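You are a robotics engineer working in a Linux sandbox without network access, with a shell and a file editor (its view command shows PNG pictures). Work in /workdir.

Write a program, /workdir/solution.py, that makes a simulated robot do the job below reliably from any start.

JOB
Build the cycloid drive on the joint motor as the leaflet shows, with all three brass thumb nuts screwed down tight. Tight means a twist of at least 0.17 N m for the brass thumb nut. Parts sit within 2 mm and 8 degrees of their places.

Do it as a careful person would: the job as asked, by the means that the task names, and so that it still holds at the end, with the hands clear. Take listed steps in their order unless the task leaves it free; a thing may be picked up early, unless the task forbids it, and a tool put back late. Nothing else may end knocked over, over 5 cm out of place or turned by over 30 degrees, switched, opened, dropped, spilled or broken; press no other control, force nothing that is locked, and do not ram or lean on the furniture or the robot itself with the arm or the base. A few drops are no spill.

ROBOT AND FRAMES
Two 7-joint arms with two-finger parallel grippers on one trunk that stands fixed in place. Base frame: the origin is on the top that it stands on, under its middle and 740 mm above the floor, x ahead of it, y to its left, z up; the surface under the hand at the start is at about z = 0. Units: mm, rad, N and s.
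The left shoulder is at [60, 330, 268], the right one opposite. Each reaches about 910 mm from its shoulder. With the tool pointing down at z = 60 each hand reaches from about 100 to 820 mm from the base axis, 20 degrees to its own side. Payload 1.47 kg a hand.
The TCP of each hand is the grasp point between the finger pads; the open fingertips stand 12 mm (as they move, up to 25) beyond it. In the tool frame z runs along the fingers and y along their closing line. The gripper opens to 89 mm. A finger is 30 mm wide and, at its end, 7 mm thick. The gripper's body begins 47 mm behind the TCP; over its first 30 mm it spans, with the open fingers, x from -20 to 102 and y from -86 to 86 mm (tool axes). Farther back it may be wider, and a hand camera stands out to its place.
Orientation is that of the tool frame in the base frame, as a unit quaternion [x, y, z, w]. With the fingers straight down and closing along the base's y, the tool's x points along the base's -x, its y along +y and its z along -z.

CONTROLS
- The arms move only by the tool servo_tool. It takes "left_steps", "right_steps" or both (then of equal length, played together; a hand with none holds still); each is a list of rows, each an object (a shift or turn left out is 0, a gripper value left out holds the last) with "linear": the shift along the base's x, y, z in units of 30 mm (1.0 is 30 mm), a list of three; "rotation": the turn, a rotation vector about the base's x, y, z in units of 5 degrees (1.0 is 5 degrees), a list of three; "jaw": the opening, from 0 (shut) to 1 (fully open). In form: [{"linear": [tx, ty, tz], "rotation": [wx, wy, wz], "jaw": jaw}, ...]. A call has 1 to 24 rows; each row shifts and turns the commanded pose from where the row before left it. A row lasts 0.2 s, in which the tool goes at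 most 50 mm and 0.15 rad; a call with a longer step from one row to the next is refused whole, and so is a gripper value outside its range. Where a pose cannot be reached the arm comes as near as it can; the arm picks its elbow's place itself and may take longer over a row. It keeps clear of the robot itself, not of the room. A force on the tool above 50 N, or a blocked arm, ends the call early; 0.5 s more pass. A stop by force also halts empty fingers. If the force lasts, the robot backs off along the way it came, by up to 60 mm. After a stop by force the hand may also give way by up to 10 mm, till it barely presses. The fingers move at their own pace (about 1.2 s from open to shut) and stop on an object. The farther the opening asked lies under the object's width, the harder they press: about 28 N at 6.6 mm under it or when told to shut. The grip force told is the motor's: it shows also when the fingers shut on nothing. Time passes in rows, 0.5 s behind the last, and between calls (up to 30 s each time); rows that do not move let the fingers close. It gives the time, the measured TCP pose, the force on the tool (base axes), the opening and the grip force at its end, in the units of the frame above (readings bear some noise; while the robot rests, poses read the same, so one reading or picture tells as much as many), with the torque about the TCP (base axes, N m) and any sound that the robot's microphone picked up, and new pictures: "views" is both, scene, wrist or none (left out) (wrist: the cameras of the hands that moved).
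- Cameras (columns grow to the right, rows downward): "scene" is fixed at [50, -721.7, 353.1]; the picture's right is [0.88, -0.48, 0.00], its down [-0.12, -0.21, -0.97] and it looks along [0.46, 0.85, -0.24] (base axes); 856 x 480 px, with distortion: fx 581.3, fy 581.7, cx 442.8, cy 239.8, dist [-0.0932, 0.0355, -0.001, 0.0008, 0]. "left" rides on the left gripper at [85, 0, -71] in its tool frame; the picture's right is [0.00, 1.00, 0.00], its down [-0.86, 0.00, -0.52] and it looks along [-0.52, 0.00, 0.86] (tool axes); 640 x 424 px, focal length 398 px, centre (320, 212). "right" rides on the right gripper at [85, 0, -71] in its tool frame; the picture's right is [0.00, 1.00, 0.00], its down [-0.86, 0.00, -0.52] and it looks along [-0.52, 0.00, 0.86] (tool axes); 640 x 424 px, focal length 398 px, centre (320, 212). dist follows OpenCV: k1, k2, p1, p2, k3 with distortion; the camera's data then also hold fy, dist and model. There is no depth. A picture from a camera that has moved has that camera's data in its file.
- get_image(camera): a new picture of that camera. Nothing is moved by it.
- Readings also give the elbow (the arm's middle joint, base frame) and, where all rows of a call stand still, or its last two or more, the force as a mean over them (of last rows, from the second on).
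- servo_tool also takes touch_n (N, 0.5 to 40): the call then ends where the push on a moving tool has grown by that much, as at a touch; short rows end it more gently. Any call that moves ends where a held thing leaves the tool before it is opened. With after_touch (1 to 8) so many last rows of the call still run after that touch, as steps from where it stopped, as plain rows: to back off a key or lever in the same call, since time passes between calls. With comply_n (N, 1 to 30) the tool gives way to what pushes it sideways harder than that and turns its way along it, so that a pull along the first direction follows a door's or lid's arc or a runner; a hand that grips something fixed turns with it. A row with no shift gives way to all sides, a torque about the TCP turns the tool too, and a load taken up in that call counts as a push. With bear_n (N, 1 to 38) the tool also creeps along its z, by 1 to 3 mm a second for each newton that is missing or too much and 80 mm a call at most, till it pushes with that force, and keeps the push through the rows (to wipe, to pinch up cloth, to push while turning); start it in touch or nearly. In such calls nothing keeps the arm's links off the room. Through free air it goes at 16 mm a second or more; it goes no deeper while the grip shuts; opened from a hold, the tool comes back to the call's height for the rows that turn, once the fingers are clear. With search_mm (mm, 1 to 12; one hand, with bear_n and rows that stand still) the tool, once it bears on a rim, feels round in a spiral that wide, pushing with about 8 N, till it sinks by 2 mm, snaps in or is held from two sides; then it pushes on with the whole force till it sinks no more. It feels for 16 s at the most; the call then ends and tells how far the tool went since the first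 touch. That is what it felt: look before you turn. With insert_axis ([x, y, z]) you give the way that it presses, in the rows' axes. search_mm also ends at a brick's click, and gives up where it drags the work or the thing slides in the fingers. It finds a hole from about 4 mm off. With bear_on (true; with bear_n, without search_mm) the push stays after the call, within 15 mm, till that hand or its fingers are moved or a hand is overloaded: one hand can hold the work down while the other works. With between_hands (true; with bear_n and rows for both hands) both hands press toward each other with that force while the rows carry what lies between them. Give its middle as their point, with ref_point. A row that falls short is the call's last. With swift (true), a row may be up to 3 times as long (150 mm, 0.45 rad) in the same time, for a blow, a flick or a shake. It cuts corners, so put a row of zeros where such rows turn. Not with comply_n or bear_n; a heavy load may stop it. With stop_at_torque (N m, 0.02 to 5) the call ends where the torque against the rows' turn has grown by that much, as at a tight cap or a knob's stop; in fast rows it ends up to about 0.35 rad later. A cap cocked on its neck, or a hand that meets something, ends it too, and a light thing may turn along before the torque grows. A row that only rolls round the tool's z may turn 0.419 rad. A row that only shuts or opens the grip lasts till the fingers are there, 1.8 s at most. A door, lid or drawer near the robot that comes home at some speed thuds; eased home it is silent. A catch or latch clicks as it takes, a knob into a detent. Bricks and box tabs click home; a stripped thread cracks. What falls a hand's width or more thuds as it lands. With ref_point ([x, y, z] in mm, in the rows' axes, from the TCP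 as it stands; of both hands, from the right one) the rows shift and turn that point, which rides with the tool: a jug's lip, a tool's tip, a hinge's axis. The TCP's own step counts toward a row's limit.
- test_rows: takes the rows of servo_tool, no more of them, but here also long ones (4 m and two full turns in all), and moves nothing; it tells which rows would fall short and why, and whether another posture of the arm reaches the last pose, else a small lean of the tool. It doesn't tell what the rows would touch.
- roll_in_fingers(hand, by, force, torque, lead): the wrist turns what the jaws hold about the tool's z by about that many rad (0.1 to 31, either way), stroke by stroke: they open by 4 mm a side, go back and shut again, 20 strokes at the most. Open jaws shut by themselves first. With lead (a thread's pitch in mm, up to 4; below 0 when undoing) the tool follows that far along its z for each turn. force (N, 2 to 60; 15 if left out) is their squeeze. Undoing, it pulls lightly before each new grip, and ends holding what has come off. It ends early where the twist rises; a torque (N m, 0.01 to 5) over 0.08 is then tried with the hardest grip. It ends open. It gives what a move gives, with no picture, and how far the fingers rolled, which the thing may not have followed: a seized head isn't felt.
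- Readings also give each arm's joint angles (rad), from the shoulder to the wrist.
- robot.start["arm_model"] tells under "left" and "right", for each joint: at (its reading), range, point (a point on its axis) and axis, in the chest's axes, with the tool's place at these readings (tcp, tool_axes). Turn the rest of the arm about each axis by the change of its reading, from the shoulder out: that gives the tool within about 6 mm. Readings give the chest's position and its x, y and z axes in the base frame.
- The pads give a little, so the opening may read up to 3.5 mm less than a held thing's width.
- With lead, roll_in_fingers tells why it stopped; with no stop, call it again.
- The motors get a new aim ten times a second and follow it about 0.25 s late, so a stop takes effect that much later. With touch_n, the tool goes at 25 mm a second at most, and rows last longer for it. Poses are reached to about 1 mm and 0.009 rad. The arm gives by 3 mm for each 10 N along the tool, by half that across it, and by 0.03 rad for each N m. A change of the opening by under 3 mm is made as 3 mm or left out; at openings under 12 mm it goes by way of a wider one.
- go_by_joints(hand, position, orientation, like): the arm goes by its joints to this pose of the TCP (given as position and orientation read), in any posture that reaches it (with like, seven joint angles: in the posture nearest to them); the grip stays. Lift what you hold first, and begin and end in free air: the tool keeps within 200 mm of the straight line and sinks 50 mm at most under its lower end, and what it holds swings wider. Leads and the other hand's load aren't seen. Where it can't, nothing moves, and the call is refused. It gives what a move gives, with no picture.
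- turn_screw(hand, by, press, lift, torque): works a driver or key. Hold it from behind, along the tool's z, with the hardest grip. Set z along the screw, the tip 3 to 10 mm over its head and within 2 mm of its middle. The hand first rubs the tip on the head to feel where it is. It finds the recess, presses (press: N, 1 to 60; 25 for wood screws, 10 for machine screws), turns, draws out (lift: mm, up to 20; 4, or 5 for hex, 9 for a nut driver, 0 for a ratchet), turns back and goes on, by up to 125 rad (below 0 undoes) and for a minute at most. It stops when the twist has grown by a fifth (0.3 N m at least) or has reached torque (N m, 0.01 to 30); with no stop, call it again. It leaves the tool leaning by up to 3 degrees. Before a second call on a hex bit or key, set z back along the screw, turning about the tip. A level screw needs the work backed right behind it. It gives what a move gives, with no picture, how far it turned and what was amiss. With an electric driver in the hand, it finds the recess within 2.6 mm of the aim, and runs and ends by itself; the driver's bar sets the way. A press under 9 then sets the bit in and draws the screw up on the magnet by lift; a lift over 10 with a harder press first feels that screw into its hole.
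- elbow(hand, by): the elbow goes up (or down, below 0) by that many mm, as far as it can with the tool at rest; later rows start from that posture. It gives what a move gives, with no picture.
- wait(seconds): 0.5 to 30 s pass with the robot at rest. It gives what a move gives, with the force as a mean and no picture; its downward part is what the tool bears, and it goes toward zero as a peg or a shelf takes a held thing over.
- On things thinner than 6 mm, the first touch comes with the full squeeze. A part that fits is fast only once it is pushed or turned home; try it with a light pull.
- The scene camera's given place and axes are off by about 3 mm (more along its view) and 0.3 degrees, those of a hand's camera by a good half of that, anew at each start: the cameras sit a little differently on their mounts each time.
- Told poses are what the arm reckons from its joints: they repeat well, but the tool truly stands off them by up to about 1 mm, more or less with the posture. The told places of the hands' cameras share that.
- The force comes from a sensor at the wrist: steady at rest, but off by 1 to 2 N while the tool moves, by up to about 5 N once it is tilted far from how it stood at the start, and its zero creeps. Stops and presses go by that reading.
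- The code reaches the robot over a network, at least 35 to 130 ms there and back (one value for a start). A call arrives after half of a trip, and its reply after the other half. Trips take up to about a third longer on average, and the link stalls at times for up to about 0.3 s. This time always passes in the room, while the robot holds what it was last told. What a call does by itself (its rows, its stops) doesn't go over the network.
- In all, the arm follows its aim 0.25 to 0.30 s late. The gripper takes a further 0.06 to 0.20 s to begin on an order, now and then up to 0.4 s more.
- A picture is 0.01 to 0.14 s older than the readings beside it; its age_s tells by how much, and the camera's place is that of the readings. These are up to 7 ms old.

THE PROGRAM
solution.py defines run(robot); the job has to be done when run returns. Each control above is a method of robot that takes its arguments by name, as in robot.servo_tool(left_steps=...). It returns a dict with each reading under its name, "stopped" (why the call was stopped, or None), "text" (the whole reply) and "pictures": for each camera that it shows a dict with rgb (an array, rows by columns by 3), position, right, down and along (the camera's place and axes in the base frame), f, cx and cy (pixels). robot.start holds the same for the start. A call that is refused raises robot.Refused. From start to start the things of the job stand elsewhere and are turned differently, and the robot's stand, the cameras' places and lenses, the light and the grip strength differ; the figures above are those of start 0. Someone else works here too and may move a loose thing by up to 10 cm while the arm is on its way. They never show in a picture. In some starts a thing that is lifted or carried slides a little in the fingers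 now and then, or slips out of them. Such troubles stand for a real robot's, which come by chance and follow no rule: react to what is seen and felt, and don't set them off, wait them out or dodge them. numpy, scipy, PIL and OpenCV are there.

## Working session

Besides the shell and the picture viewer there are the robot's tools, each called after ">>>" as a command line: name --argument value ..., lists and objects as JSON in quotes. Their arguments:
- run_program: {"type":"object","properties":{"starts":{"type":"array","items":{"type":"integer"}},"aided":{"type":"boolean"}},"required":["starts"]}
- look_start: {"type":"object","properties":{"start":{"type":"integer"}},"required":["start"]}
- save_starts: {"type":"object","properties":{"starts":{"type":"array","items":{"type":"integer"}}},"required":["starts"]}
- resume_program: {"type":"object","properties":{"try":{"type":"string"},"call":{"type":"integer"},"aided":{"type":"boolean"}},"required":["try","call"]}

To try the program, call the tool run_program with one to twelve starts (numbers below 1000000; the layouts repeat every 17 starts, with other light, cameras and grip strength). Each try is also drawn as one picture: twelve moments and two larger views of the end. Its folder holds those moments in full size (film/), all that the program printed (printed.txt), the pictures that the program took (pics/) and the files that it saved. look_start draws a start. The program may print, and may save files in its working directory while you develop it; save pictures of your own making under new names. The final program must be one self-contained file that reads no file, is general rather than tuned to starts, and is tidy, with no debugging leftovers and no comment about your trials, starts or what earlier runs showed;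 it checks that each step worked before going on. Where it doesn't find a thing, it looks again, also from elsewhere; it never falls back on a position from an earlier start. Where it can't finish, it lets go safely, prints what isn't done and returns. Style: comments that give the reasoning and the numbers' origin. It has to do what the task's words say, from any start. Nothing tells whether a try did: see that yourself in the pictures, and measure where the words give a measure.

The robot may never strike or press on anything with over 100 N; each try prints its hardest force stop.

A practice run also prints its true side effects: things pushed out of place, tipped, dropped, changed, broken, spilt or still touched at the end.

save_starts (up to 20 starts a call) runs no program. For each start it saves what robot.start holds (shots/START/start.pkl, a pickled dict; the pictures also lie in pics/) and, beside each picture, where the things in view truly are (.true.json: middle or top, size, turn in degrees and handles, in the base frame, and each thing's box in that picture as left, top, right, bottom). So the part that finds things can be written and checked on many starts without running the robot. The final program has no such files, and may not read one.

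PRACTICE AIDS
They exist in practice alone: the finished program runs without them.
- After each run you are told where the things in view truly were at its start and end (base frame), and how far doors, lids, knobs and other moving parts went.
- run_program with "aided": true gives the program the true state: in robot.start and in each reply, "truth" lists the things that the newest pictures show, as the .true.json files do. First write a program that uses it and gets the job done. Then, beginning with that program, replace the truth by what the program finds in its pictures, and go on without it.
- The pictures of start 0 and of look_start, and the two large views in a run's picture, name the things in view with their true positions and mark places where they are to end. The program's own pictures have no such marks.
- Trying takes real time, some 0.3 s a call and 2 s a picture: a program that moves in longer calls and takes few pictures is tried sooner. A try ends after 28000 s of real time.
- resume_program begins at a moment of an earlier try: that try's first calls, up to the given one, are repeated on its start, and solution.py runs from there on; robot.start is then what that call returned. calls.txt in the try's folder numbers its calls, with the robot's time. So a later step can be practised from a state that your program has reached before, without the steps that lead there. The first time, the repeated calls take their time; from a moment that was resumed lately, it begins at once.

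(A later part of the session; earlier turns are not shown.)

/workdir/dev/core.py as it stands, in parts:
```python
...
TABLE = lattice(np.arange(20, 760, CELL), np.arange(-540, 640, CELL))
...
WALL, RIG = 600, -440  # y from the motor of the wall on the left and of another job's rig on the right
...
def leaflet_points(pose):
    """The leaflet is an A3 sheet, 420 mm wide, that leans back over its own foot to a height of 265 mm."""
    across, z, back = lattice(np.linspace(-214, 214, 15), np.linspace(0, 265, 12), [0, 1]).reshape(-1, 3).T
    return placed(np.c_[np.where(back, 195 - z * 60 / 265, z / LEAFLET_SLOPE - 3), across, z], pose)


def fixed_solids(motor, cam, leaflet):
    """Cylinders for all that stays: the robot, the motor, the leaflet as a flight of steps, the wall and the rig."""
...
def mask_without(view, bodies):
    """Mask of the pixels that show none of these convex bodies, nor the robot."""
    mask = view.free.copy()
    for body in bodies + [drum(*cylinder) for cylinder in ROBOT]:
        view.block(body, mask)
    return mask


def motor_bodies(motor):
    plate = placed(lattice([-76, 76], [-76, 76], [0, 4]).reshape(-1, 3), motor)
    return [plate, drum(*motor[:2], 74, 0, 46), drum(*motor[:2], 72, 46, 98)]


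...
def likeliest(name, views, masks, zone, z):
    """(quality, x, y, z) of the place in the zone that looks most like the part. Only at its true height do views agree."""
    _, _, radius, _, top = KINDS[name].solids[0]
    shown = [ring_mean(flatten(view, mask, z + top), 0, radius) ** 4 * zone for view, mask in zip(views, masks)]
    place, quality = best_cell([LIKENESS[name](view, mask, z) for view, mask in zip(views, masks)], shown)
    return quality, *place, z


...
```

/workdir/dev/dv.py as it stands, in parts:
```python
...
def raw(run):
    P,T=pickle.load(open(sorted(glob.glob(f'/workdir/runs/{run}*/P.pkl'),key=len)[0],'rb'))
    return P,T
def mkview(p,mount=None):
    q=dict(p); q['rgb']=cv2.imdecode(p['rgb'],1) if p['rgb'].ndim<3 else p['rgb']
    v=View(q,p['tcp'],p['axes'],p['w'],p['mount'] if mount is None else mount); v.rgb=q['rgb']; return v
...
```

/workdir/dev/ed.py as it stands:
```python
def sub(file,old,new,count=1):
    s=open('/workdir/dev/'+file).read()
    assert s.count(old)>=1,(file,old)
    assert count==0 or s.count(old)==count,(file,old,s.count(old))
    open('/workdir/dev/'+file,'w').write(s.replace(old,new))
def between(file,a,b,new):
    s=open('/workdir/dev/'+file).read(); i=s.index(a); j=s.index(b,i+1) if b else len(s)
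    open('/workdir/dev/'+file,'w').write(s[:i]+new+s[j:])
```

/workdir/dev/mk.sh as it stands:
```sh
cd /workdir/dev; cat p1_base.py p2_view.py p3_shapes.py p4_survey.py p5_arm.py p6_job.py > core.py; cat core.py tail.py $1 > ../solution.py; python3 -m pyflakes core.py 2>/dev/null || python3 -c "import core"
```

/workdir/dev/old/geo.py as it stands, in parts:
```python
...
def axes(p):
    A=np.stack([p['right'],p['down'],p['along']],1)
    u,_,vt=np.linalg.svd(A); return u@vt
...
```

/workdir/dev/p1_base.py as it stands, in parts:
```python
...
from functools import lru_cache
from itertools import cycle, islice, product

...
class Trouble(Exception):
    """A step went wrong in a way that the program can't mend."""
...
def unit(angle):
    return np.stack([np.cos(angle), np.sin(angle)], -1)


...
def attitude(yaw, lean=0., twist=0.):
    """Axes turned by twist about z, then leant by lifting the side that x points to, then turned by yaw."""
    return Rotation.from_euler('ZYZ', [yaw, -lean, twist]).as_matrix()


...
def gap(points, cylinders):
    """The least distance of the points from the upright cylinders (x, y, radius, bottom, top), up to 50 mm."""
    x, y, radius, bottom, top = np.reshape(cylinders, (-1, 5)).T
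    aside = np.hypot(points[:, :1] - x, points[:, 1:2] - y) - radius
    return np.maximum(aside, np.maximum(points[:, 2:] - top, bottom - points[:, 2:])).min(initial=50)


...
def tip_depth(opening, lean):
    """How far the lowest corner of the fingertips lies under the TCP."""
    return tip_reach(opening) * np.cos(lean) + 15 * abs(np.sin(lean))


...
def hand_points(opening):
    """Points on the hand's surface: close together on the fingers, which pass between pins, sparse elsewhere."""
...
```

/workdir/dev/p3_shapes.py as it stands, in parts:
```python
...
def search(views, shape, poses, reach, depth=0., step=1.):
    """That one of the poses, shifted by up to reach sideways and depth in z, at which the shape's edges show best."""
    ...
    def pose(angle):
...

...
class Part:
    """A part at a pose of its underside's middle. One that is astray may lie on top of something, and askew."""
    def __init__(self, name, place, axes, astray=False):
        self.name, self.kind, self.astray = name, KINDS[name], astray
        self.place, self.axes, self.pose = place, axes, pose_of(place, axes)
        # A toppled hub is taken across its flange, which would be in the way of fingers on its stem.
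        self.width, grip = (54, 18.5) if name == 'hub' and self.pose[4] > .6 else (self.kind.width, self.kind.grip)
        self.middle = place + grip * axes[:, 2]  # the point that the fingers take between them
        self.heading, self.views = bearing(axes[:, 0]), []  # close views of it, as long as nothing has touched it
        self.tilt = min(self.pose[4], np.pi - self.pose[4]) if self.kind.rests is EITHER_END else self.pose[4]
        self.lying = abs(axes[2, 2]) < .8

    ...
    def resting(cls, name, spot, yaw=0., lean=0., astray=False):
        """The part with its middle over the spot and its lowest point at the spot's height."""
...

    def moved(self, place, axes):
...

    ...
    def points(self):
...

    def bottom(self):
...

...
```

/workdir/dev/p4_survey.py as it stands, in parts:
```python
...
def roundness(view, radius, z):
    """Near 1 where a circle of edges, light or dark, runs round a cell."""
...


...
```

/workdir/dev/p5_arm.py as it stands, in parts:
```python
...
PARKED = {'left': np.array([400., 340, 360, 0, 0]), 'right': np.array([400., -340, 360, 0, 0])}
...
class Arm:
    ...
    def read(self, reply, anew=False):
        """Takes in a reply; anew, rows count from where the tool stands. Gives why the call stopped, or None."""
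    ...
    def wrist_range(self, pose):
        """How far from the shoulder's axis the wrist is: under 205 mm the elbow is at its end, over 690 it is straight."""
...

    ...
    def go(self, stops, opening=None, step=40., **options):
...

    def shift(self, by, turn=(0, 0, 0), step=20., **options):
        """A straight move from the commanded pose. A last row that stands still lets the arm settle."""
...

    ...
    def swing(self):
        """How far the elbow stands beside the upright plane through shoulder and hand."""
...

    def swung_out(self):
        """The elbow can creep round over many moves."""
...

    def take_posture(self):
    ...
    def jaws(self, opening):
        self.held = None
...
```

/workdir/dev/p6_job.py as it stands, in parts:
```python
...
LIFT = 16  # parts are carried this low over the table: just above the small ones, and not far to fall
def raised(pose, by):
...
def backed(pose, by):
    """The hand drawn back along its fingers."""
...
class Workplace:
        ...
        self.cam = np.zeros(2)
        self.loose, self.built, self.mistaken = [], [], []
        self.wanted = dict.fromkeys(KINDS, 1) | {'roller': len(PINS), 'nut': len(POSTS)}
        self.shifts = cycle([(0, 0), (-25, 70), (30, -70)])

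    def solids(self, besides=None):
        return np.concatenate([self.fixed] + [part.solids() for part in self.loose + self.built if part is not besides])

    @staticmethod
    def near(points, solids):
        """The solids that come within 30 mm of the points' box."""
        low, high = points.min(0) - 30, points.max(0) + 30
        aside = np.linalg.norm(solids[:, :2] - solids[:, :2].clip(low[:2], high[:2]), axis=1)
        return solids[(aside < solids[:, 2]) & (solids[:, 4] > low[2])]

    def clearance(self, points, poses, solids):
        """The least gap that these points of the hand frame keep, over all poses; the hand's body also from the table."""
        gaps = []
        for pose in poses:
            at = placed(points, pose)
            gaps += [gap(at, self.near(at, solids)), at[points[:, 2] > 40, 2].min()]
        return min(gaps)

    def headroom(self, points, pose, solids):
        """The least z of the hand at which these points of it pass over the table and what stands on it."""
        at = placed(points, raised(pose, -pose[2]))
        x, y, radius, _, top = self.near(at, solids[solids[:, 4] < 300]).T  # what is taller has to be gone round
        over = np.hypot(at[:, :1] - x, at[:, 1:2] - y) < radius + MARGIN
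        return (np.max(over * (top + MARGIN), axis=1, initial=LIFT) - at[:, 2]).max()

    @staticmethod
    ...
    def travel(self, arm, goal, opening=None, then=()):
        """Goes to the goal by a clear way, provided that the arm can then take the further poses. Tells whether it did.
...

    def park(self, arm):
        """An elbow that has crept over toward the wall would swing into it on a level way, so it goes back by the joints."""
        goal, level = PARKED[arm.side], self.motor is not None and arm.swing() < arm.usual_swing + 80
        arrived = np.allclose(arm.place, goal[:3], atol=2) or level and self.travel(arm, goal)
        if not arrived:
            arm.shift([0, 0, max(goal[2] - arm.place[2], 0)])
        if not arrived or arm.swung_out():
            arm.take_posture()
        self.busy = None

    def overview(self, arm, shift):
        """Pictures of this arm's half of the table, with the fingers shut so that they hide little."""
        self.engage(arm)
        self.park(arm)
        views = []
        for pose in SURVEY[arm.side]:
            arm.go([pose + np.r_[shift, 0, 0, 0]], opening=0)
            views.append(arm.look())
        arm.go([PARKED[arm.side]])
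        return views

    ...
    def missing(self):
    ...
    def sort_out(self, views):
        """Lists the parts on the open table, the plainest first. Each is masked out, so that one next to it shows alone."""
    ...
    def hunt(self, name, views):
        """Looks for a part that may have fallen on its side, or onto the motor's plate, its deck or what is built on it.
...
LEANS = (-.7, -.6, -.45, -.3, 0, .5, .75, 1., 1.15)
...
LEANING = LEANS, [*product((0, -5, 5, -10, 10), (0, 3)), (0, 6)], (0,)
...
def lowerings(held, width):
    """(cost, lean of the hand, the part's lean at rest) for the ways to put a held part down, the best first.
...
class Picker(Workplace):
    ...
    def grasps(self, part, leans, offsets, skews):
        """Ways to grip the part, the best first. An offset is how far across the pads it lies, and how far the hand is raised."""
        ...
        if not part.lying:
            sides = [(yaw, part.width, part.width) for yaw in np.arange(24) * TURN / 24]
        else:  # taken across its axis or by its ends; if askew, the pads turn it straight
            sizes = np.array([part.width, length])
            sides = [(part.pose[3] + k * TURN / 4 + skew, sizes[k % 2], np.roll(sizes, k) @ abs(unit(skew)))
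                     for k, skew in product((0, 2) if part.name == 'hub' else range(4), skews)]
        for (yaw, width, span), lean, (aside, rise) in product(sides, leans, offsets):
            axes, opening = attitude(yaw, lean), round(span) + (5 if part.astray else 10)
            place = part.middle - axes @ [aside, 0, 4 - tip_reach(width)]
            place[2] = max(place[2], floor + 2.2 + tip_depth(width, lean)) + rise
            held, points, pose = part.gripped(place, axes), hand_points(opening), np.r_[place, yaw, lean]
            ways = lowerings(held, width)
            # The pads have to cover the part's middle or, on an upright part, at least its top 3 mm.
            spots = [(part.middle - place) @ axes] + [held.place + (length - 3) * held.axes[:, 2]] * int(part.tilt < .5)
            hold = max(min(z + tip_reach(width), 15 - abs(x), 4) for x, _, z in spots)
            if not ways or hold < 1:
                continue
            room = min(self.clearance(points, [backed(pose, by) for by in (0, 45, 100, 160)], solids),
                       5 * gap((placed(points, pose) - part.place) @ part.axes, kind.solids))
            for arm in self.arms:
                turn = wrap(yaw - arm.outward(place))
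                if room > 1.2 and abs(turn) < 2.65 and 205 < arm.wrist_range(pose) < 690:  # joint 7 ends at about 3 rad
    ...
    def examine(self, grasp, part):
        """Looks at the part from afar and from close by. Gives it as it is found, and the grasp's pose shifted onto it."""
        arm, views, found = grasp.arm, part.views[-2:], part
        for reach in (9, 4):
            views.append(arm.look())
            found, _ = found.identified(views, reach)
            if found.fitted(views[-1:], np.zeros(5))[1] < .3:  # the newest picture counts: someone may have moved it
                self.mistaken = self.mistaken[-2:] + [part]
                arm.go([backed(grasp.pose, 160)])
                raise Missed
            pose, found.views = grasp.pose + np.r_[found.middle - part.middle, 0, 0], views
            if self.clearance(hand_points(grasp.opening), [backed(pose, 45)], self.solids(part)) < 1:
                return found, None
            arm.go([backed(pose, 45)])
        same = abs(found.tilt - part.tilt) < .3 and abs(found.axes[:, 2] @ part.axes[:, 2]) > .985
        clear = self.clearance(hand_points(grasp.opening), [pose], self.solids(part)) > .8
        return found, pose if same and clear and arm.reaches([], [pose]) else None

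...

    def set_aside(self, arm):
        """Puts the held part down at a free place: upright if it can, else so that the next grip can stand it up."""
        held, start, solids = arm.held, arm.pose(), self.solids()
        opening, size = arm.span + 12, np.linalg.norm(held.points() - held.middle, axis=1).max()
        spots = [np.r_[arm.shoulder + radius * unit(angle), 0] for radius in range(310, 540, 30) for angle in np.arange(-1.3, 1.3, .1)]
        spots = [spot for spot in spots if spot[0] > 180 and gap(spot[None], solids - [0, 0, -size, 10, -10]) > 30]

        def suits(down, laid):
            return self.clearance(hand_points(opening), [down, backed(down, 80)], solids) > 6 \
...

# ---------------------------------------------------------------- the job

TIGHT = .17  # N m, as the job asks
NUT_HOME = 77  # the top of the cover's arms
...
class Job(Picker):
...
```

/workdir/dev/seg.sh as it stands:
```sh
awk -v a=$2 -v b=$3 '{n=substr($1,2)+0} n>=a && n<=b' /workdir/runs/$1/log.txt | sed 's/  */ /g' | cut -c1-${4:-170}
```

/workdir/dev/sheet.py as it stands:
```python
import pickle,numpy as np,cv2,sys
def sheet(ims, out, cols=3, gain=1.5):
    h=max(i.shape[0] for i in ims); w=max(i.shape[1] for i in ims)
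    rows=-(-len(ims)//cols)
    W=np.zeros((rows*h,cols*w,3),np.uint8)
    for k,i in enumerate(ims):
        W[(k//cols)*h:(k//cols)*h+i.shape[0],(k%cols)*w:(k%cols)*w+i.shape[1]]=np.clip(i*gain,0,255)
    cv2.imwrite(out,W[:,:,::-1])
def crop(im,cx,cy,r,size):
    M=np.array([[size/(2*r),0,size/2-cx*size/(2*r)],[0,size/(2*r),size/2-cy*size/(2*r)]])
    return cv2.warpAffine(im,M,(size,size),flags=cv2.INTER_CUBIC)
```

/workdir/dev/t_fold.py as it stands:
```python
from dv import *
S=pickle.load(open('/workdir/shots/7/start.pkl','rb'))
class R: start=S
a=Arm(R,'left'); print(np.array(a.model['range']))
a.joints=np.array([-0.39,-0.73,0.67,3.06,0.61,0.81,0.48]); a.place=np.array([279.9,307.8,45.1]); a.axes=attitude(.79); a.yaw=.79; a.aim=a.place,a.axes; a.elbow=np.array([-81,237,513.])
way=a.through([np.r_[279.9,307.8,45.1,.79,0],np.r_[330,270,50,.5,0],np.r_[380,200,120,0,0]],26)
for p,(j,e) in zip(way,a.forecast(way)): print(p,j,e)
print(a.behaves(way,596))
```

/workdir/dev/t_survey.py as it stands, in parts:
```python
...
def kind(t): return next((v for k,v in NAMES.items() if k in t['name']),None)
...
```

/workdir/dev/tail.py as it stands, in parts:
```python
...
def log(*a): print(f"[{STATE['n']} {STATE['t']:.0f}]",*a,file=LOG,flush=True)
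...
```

```bash
cd /workdir/dev; cat p4_survey.py p2_view.py
```

```text
# ---------------------------------------------------------------- finding things on the table

CELL = 2.
TABLE = lattice(np.arange(20, 760, CELL), np.arange(-540, 640, CELL))
LEAFLET_SLOPE = np.tan(np.radians(64))
WALL, RIG = 600, -440  # y from the motor of the wall on the left and of another job's rig on the right


def flatten(view, layer, z):
    """The layer as seen from above on the level z, on the cells of TABLE."""
    lens = np.c_[np.eye(3, 2) * view.focal, np.r_[view.centre, 1]]
    mapping = lens @ view.axes.T @ np.c_[[0, CELL, 0], [CELL, 0, 0], np.r_[TABLE[0, 0], z] - view.eye]
    return cv2.warpPerspective(layer.astype(np.float32), mapping, TABLE.shape[1::-1], flags=cv2.WARP_INVERSE_MAP | cv2.INTER_LINEAR)


def annulus(inner, outer, order=0):
    steps = np.arange(-int(outer / CELL) - 1, int(outer / CELL) + 2) * CELL
    offset = steps[:, None] + 1j * steps
    weight = np.clip(np.minimum(abs(offset) - inner, outer - abs(offset)) / CELL + .5, 0, 1)
    return weight / weight.sum() * np.exp(1j * order * np.angle(offset))


def ring_mean(flat, inner, outer):
    return cv2.filter2D(flat, -1, annulus(inner, outer).real)


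def roundness(view, radius, z):
    """Near 1 where a circle of edges, light or dark, runs round a cell."""
    along_x, along_y = np.gradient(flatten(view, np.log(view.image.mean(2) + .1), z))
    doubled = (along_x + 1j * along_y) ** 2 / (along_x ** 2 + along_y ** 2 + .03 ** 2)
    kernel = annulus(radius - 1, radius + 1, 2)
    return cv2.filter2D(doubled.real, -1, kernel.real) + cv2.filter2D(doubled.imag, -1, kernel.imag)


def best_cell(scores, masks):
    """The cell with the best mean over the views that show it; lone views count less."""
    slack = np.ones((3, 3), np.uint8)  # the views agree to about one cell
    total = sum(cv2.dilate(score, slack) * mask for score, mask in zip(scores, masks))
    mean = cv2.GaussianBlur(total / (sum(masks) + .5), (0, 0), 1)
    return TABLE.reshape(-1, 2)[mean.argmax()], mean.max()


def find_motor(views):
    """The motor shows as a round deck over a black plate."""
    scores = [roundness(view, 72, 45) + ring_mean(flatten(view, view.image.mean(2) < .35, 4), 70, 90) for view in views]
    return best_cell(scores, [ring_mean(flatten(view, view.free, 45), 0, 72) ** 2 for view in views])


def find_leaflet(views, motor):
    """Pose of the middle of the leaflet's front edge, by its two lower rows: pictures with blank paper between."""
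    marks = np.array([(100, 30, 1), (100, 50, 1), (-75, 45, .5), (-120, 45, .5), (-97, 22, .5), (-97, 65, .5),
                      (175, 45, -1), (20, 45, -1), (-25, 45, -1), (-170, 45, -1)]
                     + [(across, 115, 1) for across in (-150, -50, 50, 150)]
                     + [(across, 125, -1) for across in (-195, -100, -8, 107)])  # across, height, inked or blank
    points = np.c_[marks[:, 1] / LEAFLET_SLOPE, marks[:, :2]]
    yaws = np.radians(np.arange(-12, 13, 2))
    places = lattice(np.arange(160, 320, 4), np.arange(-200, 200, 4), [0]).reshape(-1, 1, 1, 3) + [*motor[:2], 0]
    points = places + np.array([placed(points, [0, 0, 0, yaw]) for yaw in yaws])
    ink = seen = 0
    for view in views:
        mask = view.free.copy()
        view.block(drum(*motor[:2], 110, 0, 50), mask)
        darkest = view.image.min(2)
        paper = cv2.morphologyEx(darkest, cv2.MORPH_CLOSE, np.ones((91, 91)))
        layer = cv2.GaussianBlur(np.clip(2 * (1 - darkest / (paper + .01)), 0, 1), (0, 0), 4)
        both = sample(np.dstack([layer * mask, mask]).astype(np.float32), view.project(points))
        ink, seen = ink + both[..., 0], seen + both[..., 1]
    score = ((ink + .1) / (seen + .3)) @ marks[:, 2] / 8
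    i, j = np.unravel_index(score.argmax(), score.shape)
    return np.r_[places[i, 0, 0], yaws[j]]


def leaflet_points(pose):
    """The leaflet is an A3 sheet, 420 mm wide, that leans back over its own foot to a height of 265 mm."""
    across, z, back = lattice(np.linspace(-214, 214, 15), np.linspace(0, 265, 12), [0, 1]).reshape(-1, 3).T
    return placed(np.c_[np.where(back, 195 - z * 60 / 265, z / LEAFLET_SLOPE - 3), across, z], pose)


def fixed_solids(motor, cam, leaflet):
    """Cylinders for all that stays: the robot, the motor, the leaflet as a flight of steps, the wall and the rig."""
    steps = [(back + 32, across, 40, 0, min((back + 22) * LEAFLET_SLOPE, 267))
             for back in range(0, 133, 22) for across in np.linspace(-190, 190, 11)]
    room = [(motor[0], motor[1] + WALL + 5000, 5000, 0, 2000), (motor[0] + 110, motor[1] + RIG - 200, 200, 0, 130)]
    whole = MOTOR_SOLIDS + [(*ECCENTRIC * unit(cam), 6.5, 46, 60)]
    return np.concatenate([ROBOT, solids_at(whole, motor), solids_at(steps, leaflet), room])


def mask_without(view, bodies):
    """Mask of the pixels that show none of these convex bodies, nor the robot."""
    mask = view.free.copy()
    for body in bodies + [drum(*cylinder) for cylinder in ROBOT]:
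        view.block(body, mask)
    return mask


def motor_bodies(motor):
    plate = placed(lattice([-76, 76], [-76, 76], [0, 4]).reshape(-1, 3), motor)
    return [plate, drum(*motor[:2], 74, 0, 46), drum(*motor[:2], 72, 46, 98)]


def seal(view, look, radius, z):
    """How much more of its colour the ring of a bearing's seal has than the steel inside and outside it."""
    flat = flatten(view, view.image @ np.float32(look[:3]) / (view.image.sum(2) + .5), z)
    steel = np.maximum(ring_mean(flat, 0, radius - 3), ring_mean(flat, radius + 3, radius + 6))
    return ring_mean(flat, radius - 1, radius + 1) - steel


def colour(view, mask, hues, inner, outer, beyond, z):
    """How much more of these hues the ring between two radii has than the table beyond a third."""
    flat = flatten(view, view.hued(*hues) * mask, z)
    return ring_mean(flat, inner, outer) - ring_mean(flat, beyond, beyond + 4)


# How much each cell looks like a part that rests at the height z; about 1 where it is in plain view. In the scaled
# pictures bronze has a hue of 32 to 37 degrees, brass 39 to 46, the disc 13 to 27 and the cover 211 to 225.
LIKENESS = {
    'cover': lambda view, mask, z: 1.3 * colour(view, mask, (200, 240), 19, 28, 60, z + 8),
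    'disc': lambda view, mask, z: 1.2 * colour(view, mask, (8, 28), 14, 33, 40, z + 6),
    'nut': lambda view, mask, z: 1.2 * colour(view, mask, (37, 55), 5, 12, 19, z + 10),
    'roller': lambda view, mask, z: 1.3 * colour(view, mask, (27, 42), 0, 7, 14, z + 7),
    'hub': lambda view, mask, z: roundness(view, 27, z + 21) + roundness(view, 12, z + 50),
    'large bearing': lambda view, mask, z:
        roundness(view, 18.5, z + 7) + roundness(view, 12, z + 10) + 5 * seal(view, BLUE, 15.2, z + 10),
    'small bearing': lambda view, mask, z:
        roundness(view, 11, z + 9) + roundness(view, 6.5, z + 14) + 5 * seal(view, RED, 8.8, z + 14),
}
BARE_STEEL = ('hub', 'large bearing', 'small bearing')  # known by round edges alone, which other things half match


def likeliest(name, views, masks, zone, z):
    """(quality, x, y, z) of the place in the zone that looks most like the part. Only at its true height do views agree."""
    _, _, radius, _, top = KINDS[name].solids[0]
    shown = [ring_mean(flatten(view, mask, z + top), 0, radius) ** 4 * zone for view, mask in zip(views, masks)]
    place, quality = best_cell([LIKENESS[name](view, mask, z) for view, mask in zip(views, masks)], shown)
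    return quality, *place, z


def mask_out(part, views, masks):
    """The views disagree by about 2 mm, so that much more is masked."""
    for (view, mask), (x, y, radius, bottom, top) in product(zip(views, masks), part.solids()):
        view.block(drum(x, y, radius + 2, bottom, top), mask)


# ---------------------------------------------------------------- pictures

class View:
    """A picture of a hand camera, scaled so that the grey table reads 1 in all three colours."""

    def __init__(self, picture, place, axes, opening, mount):
        rgb = picture['rgb'].astype(np.float32)
        plain = (np.ptp(rgb, axis=2) < .25 * rgb.max(2)) & (rgb.min(2) > 30)
        grey = np.median(rgb[plain][::7], 0) if plain.mean() > .02 else rgb.mean() + 1
        self.image = cv2.GaussianBlur(rgb / grey, (0, 0), .6)
        self.focal, self.centre = picture['f'], np.array([picture['cx'], picture['cy']]) - .5
        self.hand = place, axes
        self.remount(mount)
        self.free = np.zeros(rgb.shape[:2], np.uint8)
        self.free[3:-3, 3:-3] = 1
        for box in finger_boxes(opening)[:6]:
            self.block(place + lattice(box[:2], box[2:4], box[4:]).reshape(-1, 3) @ axes.T, self.free)

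    def remount(self, mount):
        """mount: how far the camera is off its nominal place, in its own axes (mm, mrad)."""
        place, axes = self.hand
        self.eye = place + axes @ (CAMERA_PLACE + CAMERA_AXES @ mount[:3])
        self.axes = axes @ CAMERA_AXES @ spin(mount[3:] / 1000)

    def in_hand(self):
        """Goes over to the hand frame, in which a held part stands still."""
        place, axes = self.hand
        self.eye, self.axes = (self.eye - place) @ axes, axes.T @ self.axes
        return self

    def project(self, points):
        seen = (points - self.eye) @ self.axes
        return seen[..., :2] / np.maximum(seen[..., 2:], 1.) * self.focal + self.centre

    def ground(self, pixels, z):
        rays = np.c_[(pixels - self.centre) / self.focal, np.ones(len(pixels))] @ self.axes.T
        return self.eye + rays * (z - self.eye[2]) / np.minimum(rays[:, 2:], -.05)

    def block(self, corners, mask):
        """Clears from the mask what lies behind the convex body with these corners."""
        corners = corners[(corners - self.eye) @ self.axes[:, 2] > 15]
        if len(corners) > 2:
            cv2.fillConvexPoly(mask, cv2.convexHull(self.project(corners).round().astype(np.int32)), 0)

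    def warmth(self):
        """About 0.5 on bronze, brass and orange, 0 on grey, -0.5 on blue, whatever the shade."""
        return (self.image[..., 0] - self.image[..., 2]) / (self.image.sum(2) + .25)

    def hued(self, least, most):
        """Mask of the strongly coloured pixels with a hue between these (degrees)."""
        hue, saturation, value = cv2.split(cv2.cvtColor(self.image, cv2.COLOR_RGB2HSV))
        return (hue > least) & (hue < most) & (saturation > .5) & (value > .25)


def sample(image, pixels):
    flat = pixels.reshape(-1, 2).astype(np.float32)
    rows = np.resize(flat, (len(flat) // 1024 + 1, 1024, 2))  # remap takes no very long rows
    values = cv2.remap(image, rows, None, cv2.INTER_LINEAR)
    return values.reshape(-1, *image.shape[2:])[:len(flat)].reshape(*pixels.shape[:-1], *image.shape[2:])
```

```bash
cd /workdir/dev; for r in 039_start51 039_start56 039_start57; do echo $r; awk '/DROPPED hub/{on=1} on' ../runs/$r/log.txt | grep "likeliest\|sort_out\|hunt\|approach\|RAISED\|identified" | sed 's/  */ /g' | cut -c1-130 | head -22; done
```

```text
039_start51
[240 336] travel RAISED Missed()
[269 370] likeliest hub [ 0.58 496. 18. 0. ]
[269 370] sort_out 13/14 co(455,-170) nu(262,132) nu(200,-112) nu(420,374) ro(362,354) ro(392,136) ro(424,190) ro(396,256) ro(222,
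[296 410] likeliest hub [ 0.63 496. 20. 0. ]
[296 410] sort_out 14/14 co(455,-170) nu(262,132) nu(420,374) nu(200,-112) ro(362,354) ro(358,454) ro(392,136) ro(396,256) ro(424,
[300 431] approach hub [496. 20. 36.] tilt 0.00 yaw 0.00 left [496. 20. 57.1 -1.05 0. ] cost -9.0 elbow [103.9 176. 519. ] swing -
[302 432] identified hub [492.71 30.46 17.1 ] tilt 2.05 yaw -1.78 share 0.37
[305 436] identified hub [489.02 28.17 17.07] tilt 2.05 yaw -1.54 share 0.24
[306 438] examine RAISED Missed()
[334 470] likeliest nut [ 0.61 202. -114. 0. ]
[334 470] likeliest hub [ 0.58 254. -166. 0. ]
[334 470] sort_out 13/14 co(455,-170) nu(420,374) nu(262,134) nu(202,-114) ro(362,354) ro(392,136) ro(424,188) ro(398,254) ro(358,
[362 510] likeliest hub [ 0.6 252. -164. 0. ]
[362 510] sort_out 13/14 co(455,-170) nu(420,374) nu(262,132) nu(202,-114) ro(362,354) ro(392,136) ro(424,188) ro(358,454) ro(396,
[380 549] likeliest hub [ 0.42 346. 18. 46. ]
[380 549] likeliest hub [ 0.36 336. 6. 54. ]
[380 549] likeliest hub [ 0.36 352. 26. 62. ]
[380 549] likeliest hub [ 0.36 356. 24. 70. ]
[380 549] likeliest hub [ 0.31 356. 24. 78. ]
[380 549] likeliest hub [ 0.31 352. 16. 86. ]
[380 549] likeliest hub [ 0.33 352. 14. 94. ]
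[380 549] identified hub* [346.37 34.34 68.73] tilt 2.00 yaw -2.83 share 0.39
039_start56
[240 343] travel RAISED Missed()
[270 380] likeliest hub [ 0.66 516. -20. 0. ]
[270 380] likeliest large bearing [ 0.61 268. 338. 0. ]
[270 380] sort_out 14/14 co(442,-265) nu(232,114) nu(152,234) nu(212,326) ro(304,98) ro(292,356) ro(482,140) ro(398,130) ro(176,12
[274 396] approach hub [516. -20. 36.] tilt 0.00 yaw 0.00 right [516. -20. 57.1 2.62 0. ] cost -7.1 elbow [ 174. -264.9 535.1] swi
[276 397] identified hub [524.88 -19.48 17.07] tilt 2.05 yaw 2.89 share 0.45
[279 401] identified hub [520.72 -18.72 17.1 ] tilt 2.05 yaw -1.56 share 0.27
[280 404] examine RAISED Missed()
[310 439] likeliest hub [ 0.58 512. -10. 0. ]
[310 439] sort_out 13/14 co(443,-265) nu(152,232) nu(232,114) nu(212,326) ro(174,120) ro(292,356) ro(304,98) ro(400,130) ro(480,13
[337 476] likeliest hub [ 0.53 284. 340. 0. ]
[337 476] sort_out 13/14 co(443,-265) nu(232,114) nu(212,326) nu(152,232) ro(292,356) ro(400,130) ro(176,120) ro(304,98) ro(482,13
[353 511] likeliest hub [ 0.39 332. -38. 46. ]
[353 511] likeliest hub [ 0.37 350. -20. 54. ]
[353 511] likeliest hub [ 0.36 352. -22. 62. ]
[353 511] likeliest hub [ 0.33 346. -20. 70. ]
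[353 511] likeliest hub [ 0.31 360. -24. 78. ]
[353 511] likeliest hub [ 0.28 364. -24. 86. ]
[353 511] likeliest hub [ 0.26 338. 20. 94. ]
[353 511] identified hub* [334.08 -7.91 85.09] tilt 0.01 yaw -0.06 share 0.33
[353 511] identified hub* [350.04 -23.01 75.92] tilt 0.02 yaw -0.15 share 0.36
[353 511] likeliest hub [ 0.49 286. 338. 3. ]
039_start57
[330 514] travel RAISED Missed()
[359 549] likeliest hub [ 0.6 180. -14. 0. ]
[359 549] sort_out 13/14 co(421,-197) nu(464,30) nu(570,298) nu(470,226) ro(286,248) ro(358,200) ro(138,198) ro(182,122) ro(440,33
[386 587] likeliest hub [ 0.51 180. -16. 0. ]
[386 587] sort_out 13/14 co(421,-197) nu(464,30) nu(470,226) nu(570,298) ro(286,248) ro(412,160) ro(358,200) ro(138,198) ro(182,12
[404 627] likeliest hub [ 0.38 334. 8. 46. ]
[404 627] likeliest hub [ 0.37 334. 6. 54. ]
[404 627] likeliest hub [ 0.35 334. 4. 62. ]
[404 627] likeliest hub [ 0.36 352. 24. 70. ]
[404 627] likeliest hub [ 0.35 356. 22. 78. ]
[404 627] likeliest hub [ 0.32 348. 6. 86. ]
[404 627] likeliest hub [ 0.27 362. 16. 94. ]
[404 627] identified hub* [336.78 26.67 60.29] tilt 2.08 yaw 0.37 share 0.43
[404 627] identified hub* [336.57 14.84 71.87] tilt 0.03 yaw 0.20 share 0.33
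[404 627] likeliest hub [ 0.42 358. -70. 3. ]
[404 627] identified hub* [345.15 -75.6 15.96] tilt 2.07 yaw -2.60 share 0.68
[404 627] likeliest hub [ 0.33 404. 82. 3. ]
[404 627] identified hub* [388.16 57.61 49.05] tilt 0.05 yaw 0.65 share 0.22
[404 627] likeliest hub [ 0.32 338. -90. 3. ]
[404 627] identified hub* [345.15 -75.6 15.96] tilt 2.07 yaw -2.60 share 0.68
[404 627] hunt hub* [345.15 -75.6 15.96] tilt 2.07 yaw -2.60
[404 627] approach hub* [345.15 -75.6 15.96] tilt 2.07 yaw -2.60 NONE
```

```bash
cd /workdir/dev; ls t_*.py; cat > t_order.py <<'E'
from dv import *
import re,glob
for d in sorted(glob.glob('/workdir/runs/03[4-9]*')):
    run=d.split('/')[-1]
    try: L=open(d+'/log.txt').read(); P,T=raw(run)
    except Exception: continue
    m=re.findall(r'calibrate (\w+) motor \[(.*?)\] (\S+) mount \[(.*?)\] cam \S+ leaflet \[(.*?)\]',L)
    if len(m)<2: continue
    mounts={a:np.array(c.split(),float) for a,_,_,c,_ in m}; motor=np.r_[np.array(m[1][1].split(),float),0,float(m[1][2])]; leaf=np.array(m[1][4].split(),float)
    ns=sorted(P)[:8]; views=[mkview(P[n],mounts[P[n]['side']]) for n in ns]
    tr={t['name']:t['centre'] for n in ns for t in P[n]['truth'] or []}
    masks=[mask_without(v,motor_bodies(motor)+[leaflet_points(leaf)]) for v in views]
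    zone=(TABLE[...,0]>40)&(TABLE[...,1]>motor[1]+RIG)&(TABLE[...,1]<motor[1]+WALL-10)
    q=likeliest('large bearing',views,masks,zone,0)
    z2=zone&(np.linalg.norm(TABLE-q[1:3],axis=2)>30); q2=likeliest('large bearing',views,masks,z2,0)
    near=lambda q:min(tr,key=lambda k:np.hypot(tr[k][0]-q[1],tr[k][1]-q[2])) if tr else '?'
    print(run,f'{q[0]:.2f}',near(q),'| next',f'{q2[0]:.2f}',near(q2),flush=True)
E
timeout 560 python3 t_order.py
```

```text
t_cal.py
t_cal2.py
t_deck.py
t_deck2.py
t_dims.py
t_elbow.py
t_elbow2.py
t_elbow3.py
t_elbow4.py
t_elbow5.py
t_elbow6.py
t_fit.py
t_fold.py
t_hub.py
t_hunt.py
t_jump.py
t_jump2.py
t_nutflip.py
t_nutflip2.py
t_nutlist.py
t_steel.py
t_survey.py
034_start30 1.56 large bearing | next 0.99 small bearing
034_start32 1.70 large bearing | next 0.94 brass thumb nut
034_start33 1.26 large bearing | next 0.92 bronze roller
034_start34 1.68 large bearing | next 1.01 brass thumb nut
038_start40 1.48 large bearing | next 0.97 brass thumb nut
038_start47 1.51 large bearing | next 0.90 small bearing
038_start49 1.52 large bearing | next 0.96 small bearing
038_start50 1.17 large bearing | next 0.88 brass thumb nut
039_start51 1.72 large bearing | next 1.03 bronze roller
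039_start52 1.27 large bearing | next 0.88 bronze roller
039_start53 1.54 large bearing | next 1.01 brass thumb nut
039_start54 1.62 large bearing | next 0.95 brass thumb nut
039_start55 1.48 large bearing | next 0.95 small bearing
039_start56 1.79 large bearing | next 0.97 brass thumb nut
039_start57 1.68 large bearing | next 0.99 brass thumb nut
039_start58 1.65 large bearing | next 1.02 brass thumb nut
```

```bash
cd /workdir/dev; python3 - <<'E'
from ed import *
sub('p4_survey.py',"""    'hub': lambda view, mask, z: roundness(view, 27, z + 21) + roundness(view, 12, z + 50),
""","")
sub('p4_survey.py',"""    'small bearing': lambda view, mask, z:
""","""    'hub': lambda view, mask, z: roundness(view, 27, z + 21) + roundness(view, 12, z + 50),
    'small bearing': lambda view, mask, z:
""")
between('p6_job.py',"    def park(self, arm):","    def overview",'''    @staticmethod
    def unwind(arm):
        """Straight up, and then by the joints into the usual posture."""
        arm.shift([0, 0, max(PARKED[arm.side][2] - arm.place[2], 0)])
        arm.take_posture()

    def park(self, arm):
        """An elbow that has crept over toward the wall would swing into it on a level way, so it goes back by the joints."""
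        goal, level = PARKED[arm.side], self.motor is not None and arm.swing() < arm.usual_swing + 80
        arrived = np.allclose(arm.place, goal[:3], atol=2) or level and self.travel(arm, goal)
        if not arrived or arm.swung_out():
            self.unwind(arm)
        self.busy = None

''')
between('p6_job.py',"    def set_aside(self, arm):","\n\n# ---------------------------------------------------------------- the job",'''    def free_places(self, arm, lean, rest):
        """(pose of the hand, the part as it then rests) for putting the held part down, the best first.

        A part that can't yet be stood up is laid so that the next grip can do it, if there is such a place.
        """
        held, start, solids, places = arm.held, arm.pose(), self.solids(), []
        size = np.linalg.norm(held.points() - held.middle, axis=1).max()
        for radius, angle in product(range(310, 540, 30), np.arange(-1.3, 1.3, .1)):
            spot = np.r_[arm.shoulder + radius * unit(angle), 0]
            if spot[0] < 180 or gap(spot[None], solids - [0, 0, -size, 10, -10]) < 30:
                continue
            for turn in np.arange(-2, 2.1, .5):
                part = held.moved(np.zeros(3), attitude(angle + turn, lean))
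                down = np.r_[(spot - part.middle)[:2], max(-part.bottom(), tip_depth(arm.span, lean) + 1.5), angle + turn, lean]
                if 250 < arm.wrist_range(down) < 600:
                    laid = Part.resting(held.name, spot, part.pose[3] if rest else part.heading, rest)
                    places.append((np.hypot(*(down - start)[:2]) + 60 * abs(down[3] - start[3]) + 40 * abs(turn), down, laid))
        nearest = [place[1:] for place in sorted(places, key=lambda place: place[0])[::3]]  # neighbours mostly fail alike
        places = [(down, laid) for down, laid in nearest[:150]
                  if self.clearance(hand_points(arm.span + 12), [down, backed(down, 80)], solids) > 6]
        handy = ((down, laid) for down, laid in places
                 if rest and any(grasp.rest == 0 for grasp in self.grasps(laid, LEANS, [(0, 0), (-10, 0), (10, 0)], (0,))))
        return chain(islice(handy, 15), places[:20])

    def set_aside(self, arm):
        """Puts the held part down at a free place, upright if it can. If the arm finds no way, it unwinds first."""
        for unwound in (False, True):
            if unwound:
                self.unwind(arm)
            for _, lean, rest in lowerings(arm.held, arm.span):
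                for down, laid in self.free_places(arm, lean, rest):
                    if self.travel(arm, raised(down, LIFT), then=[raised(down, -4), backed(down, 80), raised(down, 200)]):
                        arm.shift([0, 0, -LIFT - 2], step=2, touch_n=3)
                        arm.jaws(arm.span + 12)
                        arm.go([backed(down, 80)], step=20)
                        self.loose.append(laid)
                        return
        raise Trouble(f'there is no free place to put the {arm.held.name} down')
''')
sub('p1_base.py',"from itertools import cycle,","from itertools import chain, cycle,")
E
sh mk.sh; python3 t_fold.py | tail -1; cat t_deck.py | head -50
```

```text
True
import pickle,sys,time,numpy as np
from core import *
S=pickle.load(open('/workdir/shots/0/start.pkl','rb'))
class R: start=S
j=Job(R); j.motor=np.array([335.,30,0,0]); j.leaflet=np.array([560.,0,0,0]); j.fixed=fixed_solids(j.motor,0,j.leaflet)
rng=np.random.default_rng(1); res=[]; t0=time.time()
name=sys.argv[1] if len(sys.argv)>1 else 'roller'
while len(res)<int(sys.argv[2]):
    k=rng.integers(0,8) if name=='roller' else 8
    j.built=[Part('roller',placed(np.r_[p,46],j.motor),np.eye(3)) for p in PINS[:k]]
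    r=np.sqrt(rng.uniform(10**2,60**2)); at=r*unit(rng.uniform(0,TURN)); lean=rng.choice([0,TURN/4],p=[.3,.7])
    p=Part.resting(name,np.r_[j.motor[:2]+at,46],rng.uniform(0,TURN),lean,True); j.loose=[p]
    pts=p.points(); pts=pts[pts[:,2]>47]
    sol=j.solids(p); sol=sol[(sol[:,4]>50)]
    if gap(pts,sol)<0 or np.hypot(*(sol[:,:2]-p.middle[:2]).T).min()<8: continue
    g=j.grasps(p,[0],[*product(np.linspace(-13.5, 13.5, 13), (0, 3))]) or j.grasps(p,LEANS,[*product((0,-5,5,-10,10),(0,3)),(0,6)])
    res.append((r,lean,k,len(g)))
res=np.array(res)
for lo,hi in((10,30),(30,48),(48,60)):
  for lean in(0,1):
    m=(res[:,0]>=lo)&(res[:,0]<hi)&((res[:,1]>0)==lean); print(lo,hi,'lying' if lean else 'upright',m.sum(),(res[m,3]>0).sum())
print('all',(res[:,3]>0).mean(),time.time()-t0)
```

```bash
cd /workdir/dev; cat > t_hub2.py <<'E'
from dv import *
import re
S=pickle.load(open('/workdir/shots/0/start.pkl','rb'))
class R: start=S
for run in sys.argv[1:]:
    L=open(f'/workdir/runs/{run}/log.txt').read(); P,T=raw(run)
    m=re.findall(r'calibrate (\w+) motor \[(.*?)\] (\S+) mount \[(.*?)\] cam \S+ leaflet \[(.*?)\]',L)
    j=Job(R); j.motor=np.r_[np.array(m[1][1].split(),float),0,float(m[1][2])]; j.leaflet=np.array(m[1][4].split(),float); j.fixed=fixed_solids(j.motor,0,j.leaflet)
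    n0=int(re.search(r'\[(\d+) \d+\] (DROPPED hub|.*left the tool)',L)[1]) if '039' in run else int(re.findall(r'\[(\d+) \d+\] .*RAISED Missed',L)[0])
    ns=[n for n in sorted(P) if n>n0]; views=[]
    for n in ns:
        if P[n]['tcp'][2]>300: views.append(mkview(P[n]))
        if len(views)==16: break
    j.wanted.update({'small bearing':0,'disc':0,'roller':8 if '039' in run else 0})
    j.sort_out(views[:8]); a=j.missing(); f=[p.middle for p in j.loose if p.name=='hub']
    if a: j.sort_out(views); f=[p.middle for p in j.loose if p.name=='hub']
    b=j.missing()
    if 'hub' in b: j.hunt('hub',views)
    h=[p for p in j.loose if p.name=='hub'][0]
    t=[t for t in T if 'hub' in t['name'] and t['n']>n0+3][0]
    g=j.grasps(h,*LEANING) if h.tilt>.5 else []
    print(run,a,b,'found',h.middle,h.astray,f'{h.tilt:.2f} {h.pose[3]:.2f}','true',t['centre'],t['tilt'],'grasps',len(g),sum(x.rest==0 for x in g),g[0][::2] if g else None,flush=True)
E
timeout 570 python3 t_hub2.py 039_start51 039_start54 039_start55 039_start56 039_start57 039_start58 038_start50
```

```text
039_start51 ['hub'] ['hub'] found [ 219.75 -173.38   25.44] True 2.09 2.83 true [225.0, -175.0, 22.0] 118 grasps 277 83 (np.float64(-4.403699088758277), array([ 230.84, -176.95,   39.27,   -0.31,   -0.7 ]), 59)
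039_start54 ['hub'] ['hub'] found [325.38 -91.2   25.59] True 2.08 -1.77 true [327.0, -85.0, 22.0] 118 grasps 213 0 (np.float64(9.27131333914592), array([325.38, -91.2 ,  43.67,   1.37,   0.  ]), 59)
039_start55 [] [] found [ 238. -102.   36.] False 0.00 -3.14 true [238.0, -103.0, 25.0] 0 grasps 0 0 None
039_start56 ['hub'] ['hub'] found [254.57 346.69  23.36] True 2.08 2.53 true [260.0, 343.0, 22.0] 118 grasps 126 80 (np.float64(-1.6030639045168282), array([259.55, 343.2 ,  41.11,  -0.61,  -0.6 ]), 59)
039_start57 ['hub'] ['hub'] found [332.32 -83.09  24.79] True 2.06 -2.60 true [337.0, -81.0, 22.0] 118 grasps 34 0 (np.float64(18.665644501795363), array([317.37, -92.07,  35.86,   0.54,   0.5 ]), 59)
039_start58 [] [] found [470. 106.  36.] False 0.00 -3.14 true [456.0, 90.0, 22.0] 118 grasps 0 0 None
038_start50 [] [] found [508. -76.  36.] False 0.00 -3.14 true [508.0, -76.0, 25.0] 0 grasps 0 0 None
```

```bash
cd /workdir/dev; python3 - <<'E'
from ed import *
sub('p3_shapes.py',"""        # A toppled hub is taken across its flange, which would be in the way of fingers on its stem.
        self.width, grip = (54, 18.5) if name == 'hub' and self.pose[4] > .6 else (self.kind.width, self.kind.grip)
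        self.middle = place + grip * axes[:, 2]  # the point that the fingers take between them
""","""        self.middle = place + self.kind.grip * axes[:, 2]
        # What the fingers take between them. On a toppled hub it is the flange, which would be in their way at the stem.
        toppled = name == 'hub' and self.pose[4] > .6
        self.width, self.handle = (54, place + 18.5 * axes[:, 2]) if toppled else (self.kind.width, self.middle)
""")
sub('p6_job.py',"place = part.middle - axes @ [aside","place = part.handle - axes @ [aside")
sub('p6_job.py',"spots = [(part.middle - place) @ axes]","spots = [(part.handle - place) @ axes]")
sub('p6_job.py',"np.r_[found.middle - part.middle, 0, 0]","np.r_[found.handle - part.handle, 0, 0]")
E
sh mk.sh; timeout 570 python3 t_hub2.py 039_start51 039_start54 039_start57; grep -n "middle" p6_job.py | cut -c1-170
```

```text
039_start51 ['hub'] ['hub'] found [ 234.19 -178.02   16.7 ] True 2.09 2.83 true [225.0, -175.0, 22.0] 118 grasps 277 83 (np.float64(-4.405495917191029), array([ 230.84, -176.94,   39.26,   -0.31,   -0.7 ]), 59)
039_start54 ['hub'] ['hub'] found [328.46 -76.2   16.96] True 2.08 -1.77 true [327.0, -85.0, 22.0] 118 grasps 213 0 (np.float64(9.257478700238913), array([325.38, -91.16,  43.57,   1.37,   0.  ]), 59)
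039_start57 ['hub'] ['hub'] found [345.12 -75.34  14.67] True 2.05 -2.58 true [337.0, -81.0, 22.0] 118 grasps 30 0 (np.float64(17.52829366029561), array([317.19, -92.93,  33.75,   0.56,   0.5 ]), 59)
73:            middle = (start + goal) / 2
74:            middle[:2] = arm.shoulder + 360 * unit(arm.outward(middle))
75:            way = np.array([start] + arm.through([middle] * detour + [goal], step))
179:            zone &= (np.linalg.norm(TABLE - part.middle[:2], axis=2) > 8) | (part.name != name)
205:            middle = np.add([spot], [0, 0, 7])
206:            showing = [view for view, mask in zip(views, masks) if sample(mask, view.project(middle))[0]]
208:                nearest = sorted(showing, key=lambda view: np.linalg.norm(view.eye - middle))[:3]
275:            # The pads have to cover the part's middle or, on an upright part, at least its top 3 mm.
365:        size = np.linalg.norm(held.points() - held.middle, axis=1).max()
372:                down = np.r_[(spot - part.middle)[:2], max(-part.bottom(), tip_depth(arm.span, lean) + 1.5), angle + turn, lean]
520:                square = arm.held.pose[4] < .1 and abs(arm.pose()[4]) < .1 and abs(arm.held.middle[0]) < 3 and not arm.held.astray
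532:        for arm in self.arms[::-1]:  # the right one first: it starts in the middle, in the left one's way
```

```bash
cd /workdir/dev; sh seg.sh 039_start53 205 222 200 | grep -v "   test\|located"; grep -h "cpu" ../runs/03[89]*/log.txt | cut -c1-120; grep -h "calibrate right" ../runs/03[89]*/log.txt | cut -c1-60
```

```text
[214 295] ELBOW [ 65.9 546. 472.9] forecast [ 67. 547. 472.] most 495 [370. 270. 330. 0. 0.] [-1.71 0.94 2.38 2.21 -0.59 1.69 0.84]
[217 297] ELBOW [ 63. 550.1 469. ] forecast [ 61. 550. 469.] most 495 [400. 340. 360. 0. 0.] [-1.73 0.95 2.32 2.04 -0.65 1.8 0.67]
[600 1336] cpu 62 grip 28.6 28.5 elbow y (471.1, 1, [402.1, 229.8, 326.2])
[789 1430] cpu 87 grip 22.5 22.3 elbow y (400.0, 1, [444.8, 302.9, 280.9])
[672 1464] cpu 67 grip 28.8 28.0 elbow y (467.0, 637, [302.7, 135.3, 360.2])
[948 1350] cpu 349 grip 28.5 29.0 elbow y (361.1, 1, [428.0, 175.9, 301.9])
[404 639] cpu 190 grip 21.4 21.8 elbow y (512.0, 2, [352.0, 299.7, 359.2])
[502 852] cpu 199 grip 28.4 28.2 elbow y (382.0, 1, [409.5, 216.0, 308.7])
[735 1097] cpu 145 grip 28.4 28.5 elbow y (550.1, 217, [400.2, 339.7, 359.9])
[374 624] cpu 376 grip 28.4 28.2 elbow y (484.9, 1, [322.0, 222.1, 371.2])
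[423 735] cpu 228 grip 25.6 25.5 elbow y (433.1, 1, [353.8, 167.5, 362.6])
[430 693] cpu 256 grip 22.7 23.8 elbow y (480.0, 1, [313.3, 234.4, 384.0])
[556 948] cpu 422 grip 28.3 28.7 elbow y (514.0, 1, [381.5, 261.3, 321.1])
[947 1425] cpu 274 grip 28.5 28.2 elbow y (552.9, 187, [399.7, 340.3, 359.8])
[67 93] calibrate right motor [334.56  30.15] -0.0025 mount 
[66 95] calibrate right motor [334.83 -70.09] 0.0007 mount [
[67 90] calibrate right motor [335.15  79.78] -0.0013 mount 
[66 87] calibrate right motor [335.4  -69.76] 0.0009 mount [
[67 88] calibrate right motor [334.76  30.09] 0.0005 mount [
[67 97] calibrate right motor [335.97  30.36] -0.0013 mount 
[67 86] calibrate right motor [334.76  29.61] -0.0001 mount 
[67 91] calibrate right motor [334.89  29.7 ] -0.0009 mount 
[67 92] calibrate right motor [335.08  30.14] -0.0001 mount 
[67 88] calibrate right motor [335.3  -20.43] 0.0020 mount [
[67 91] calibrate right motor [334.97  30.12] -0.0014 mount 
[68 87] calibrate right motor [333.88 130.55] -0.0030 mount 
```

```bash
cd /workdir/dev; sh seg.sh 039_start53 150 218 200 | grep -v "   test\|located\|likeliest" | cut -c1-190 | tail -14
```

```text
[164 233] pick small bearing [ 0.41 -0. -20.55] tilt 0.00 yaw -3.14 w 22.0 at [235.1 -26.4 43.9]
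[173 245] servo_tool right {'touch_n': 4} [335.1, 26.2, 73.6] [-0.5, -0.2, 0.7] 22.0 stopped in row 9 (right hand): the force on the tool changed by as much as was asked; the []
[173 245] insert small bearing True yaw 0.92 off [0.4 0.2 0.11] w 22.0
[177 249] BUILT False small bearing
[181 257] go_by_joints right {} [400.9, -339.8, 359.4] [-0.6, -0.1, 0.1] 26.8 []
[182 258] go_by_joints left {} [400.0, 339.5, 360.0] [0.2, 0.4, -0.4] 0.0 []
[185 264] approach disc [482. 132. 14.] tilt 0.00 yaw 0.00 left [482. 132. 35.3 -0.79 0. ] cost -10.2 elbow [ 92.9 261. 556. ] swing -49
[187 264] identified disc [480.74 132.54 13.94] tilt 0.00 yaw -0.15 share 0.92
[190 267] identified disc [481.18 132.03 13.58] tilt 0.00 yaw -0.15 share 0.83
[197 276] pick disc [ 0.06 0. -20.82] tilt 0.01 yaw 0.63 w 29.6 at [480.9 131.7 50.7]
[202 280] DROPPED disc [425.7 81.5 131.1] 0
[202 280] travel RAISED Missed()
[214 295] ELBOW [ 65.9 546. 472.9] forecast [ 67. 547. 472.] most 495 [370. 270. 330. 0. 0.] [-1.71 0.94 2.38 2.21 -0.59 1.69 0.84]
[217 297] ELBOW [ 63. 550.1 469. ] forecast [ 61. 550. 469.] most 495 [400. 340. 360. 0. 0.] [-1.73 0.95 2.32 2.04 -0.65 1.8 0.67]
```

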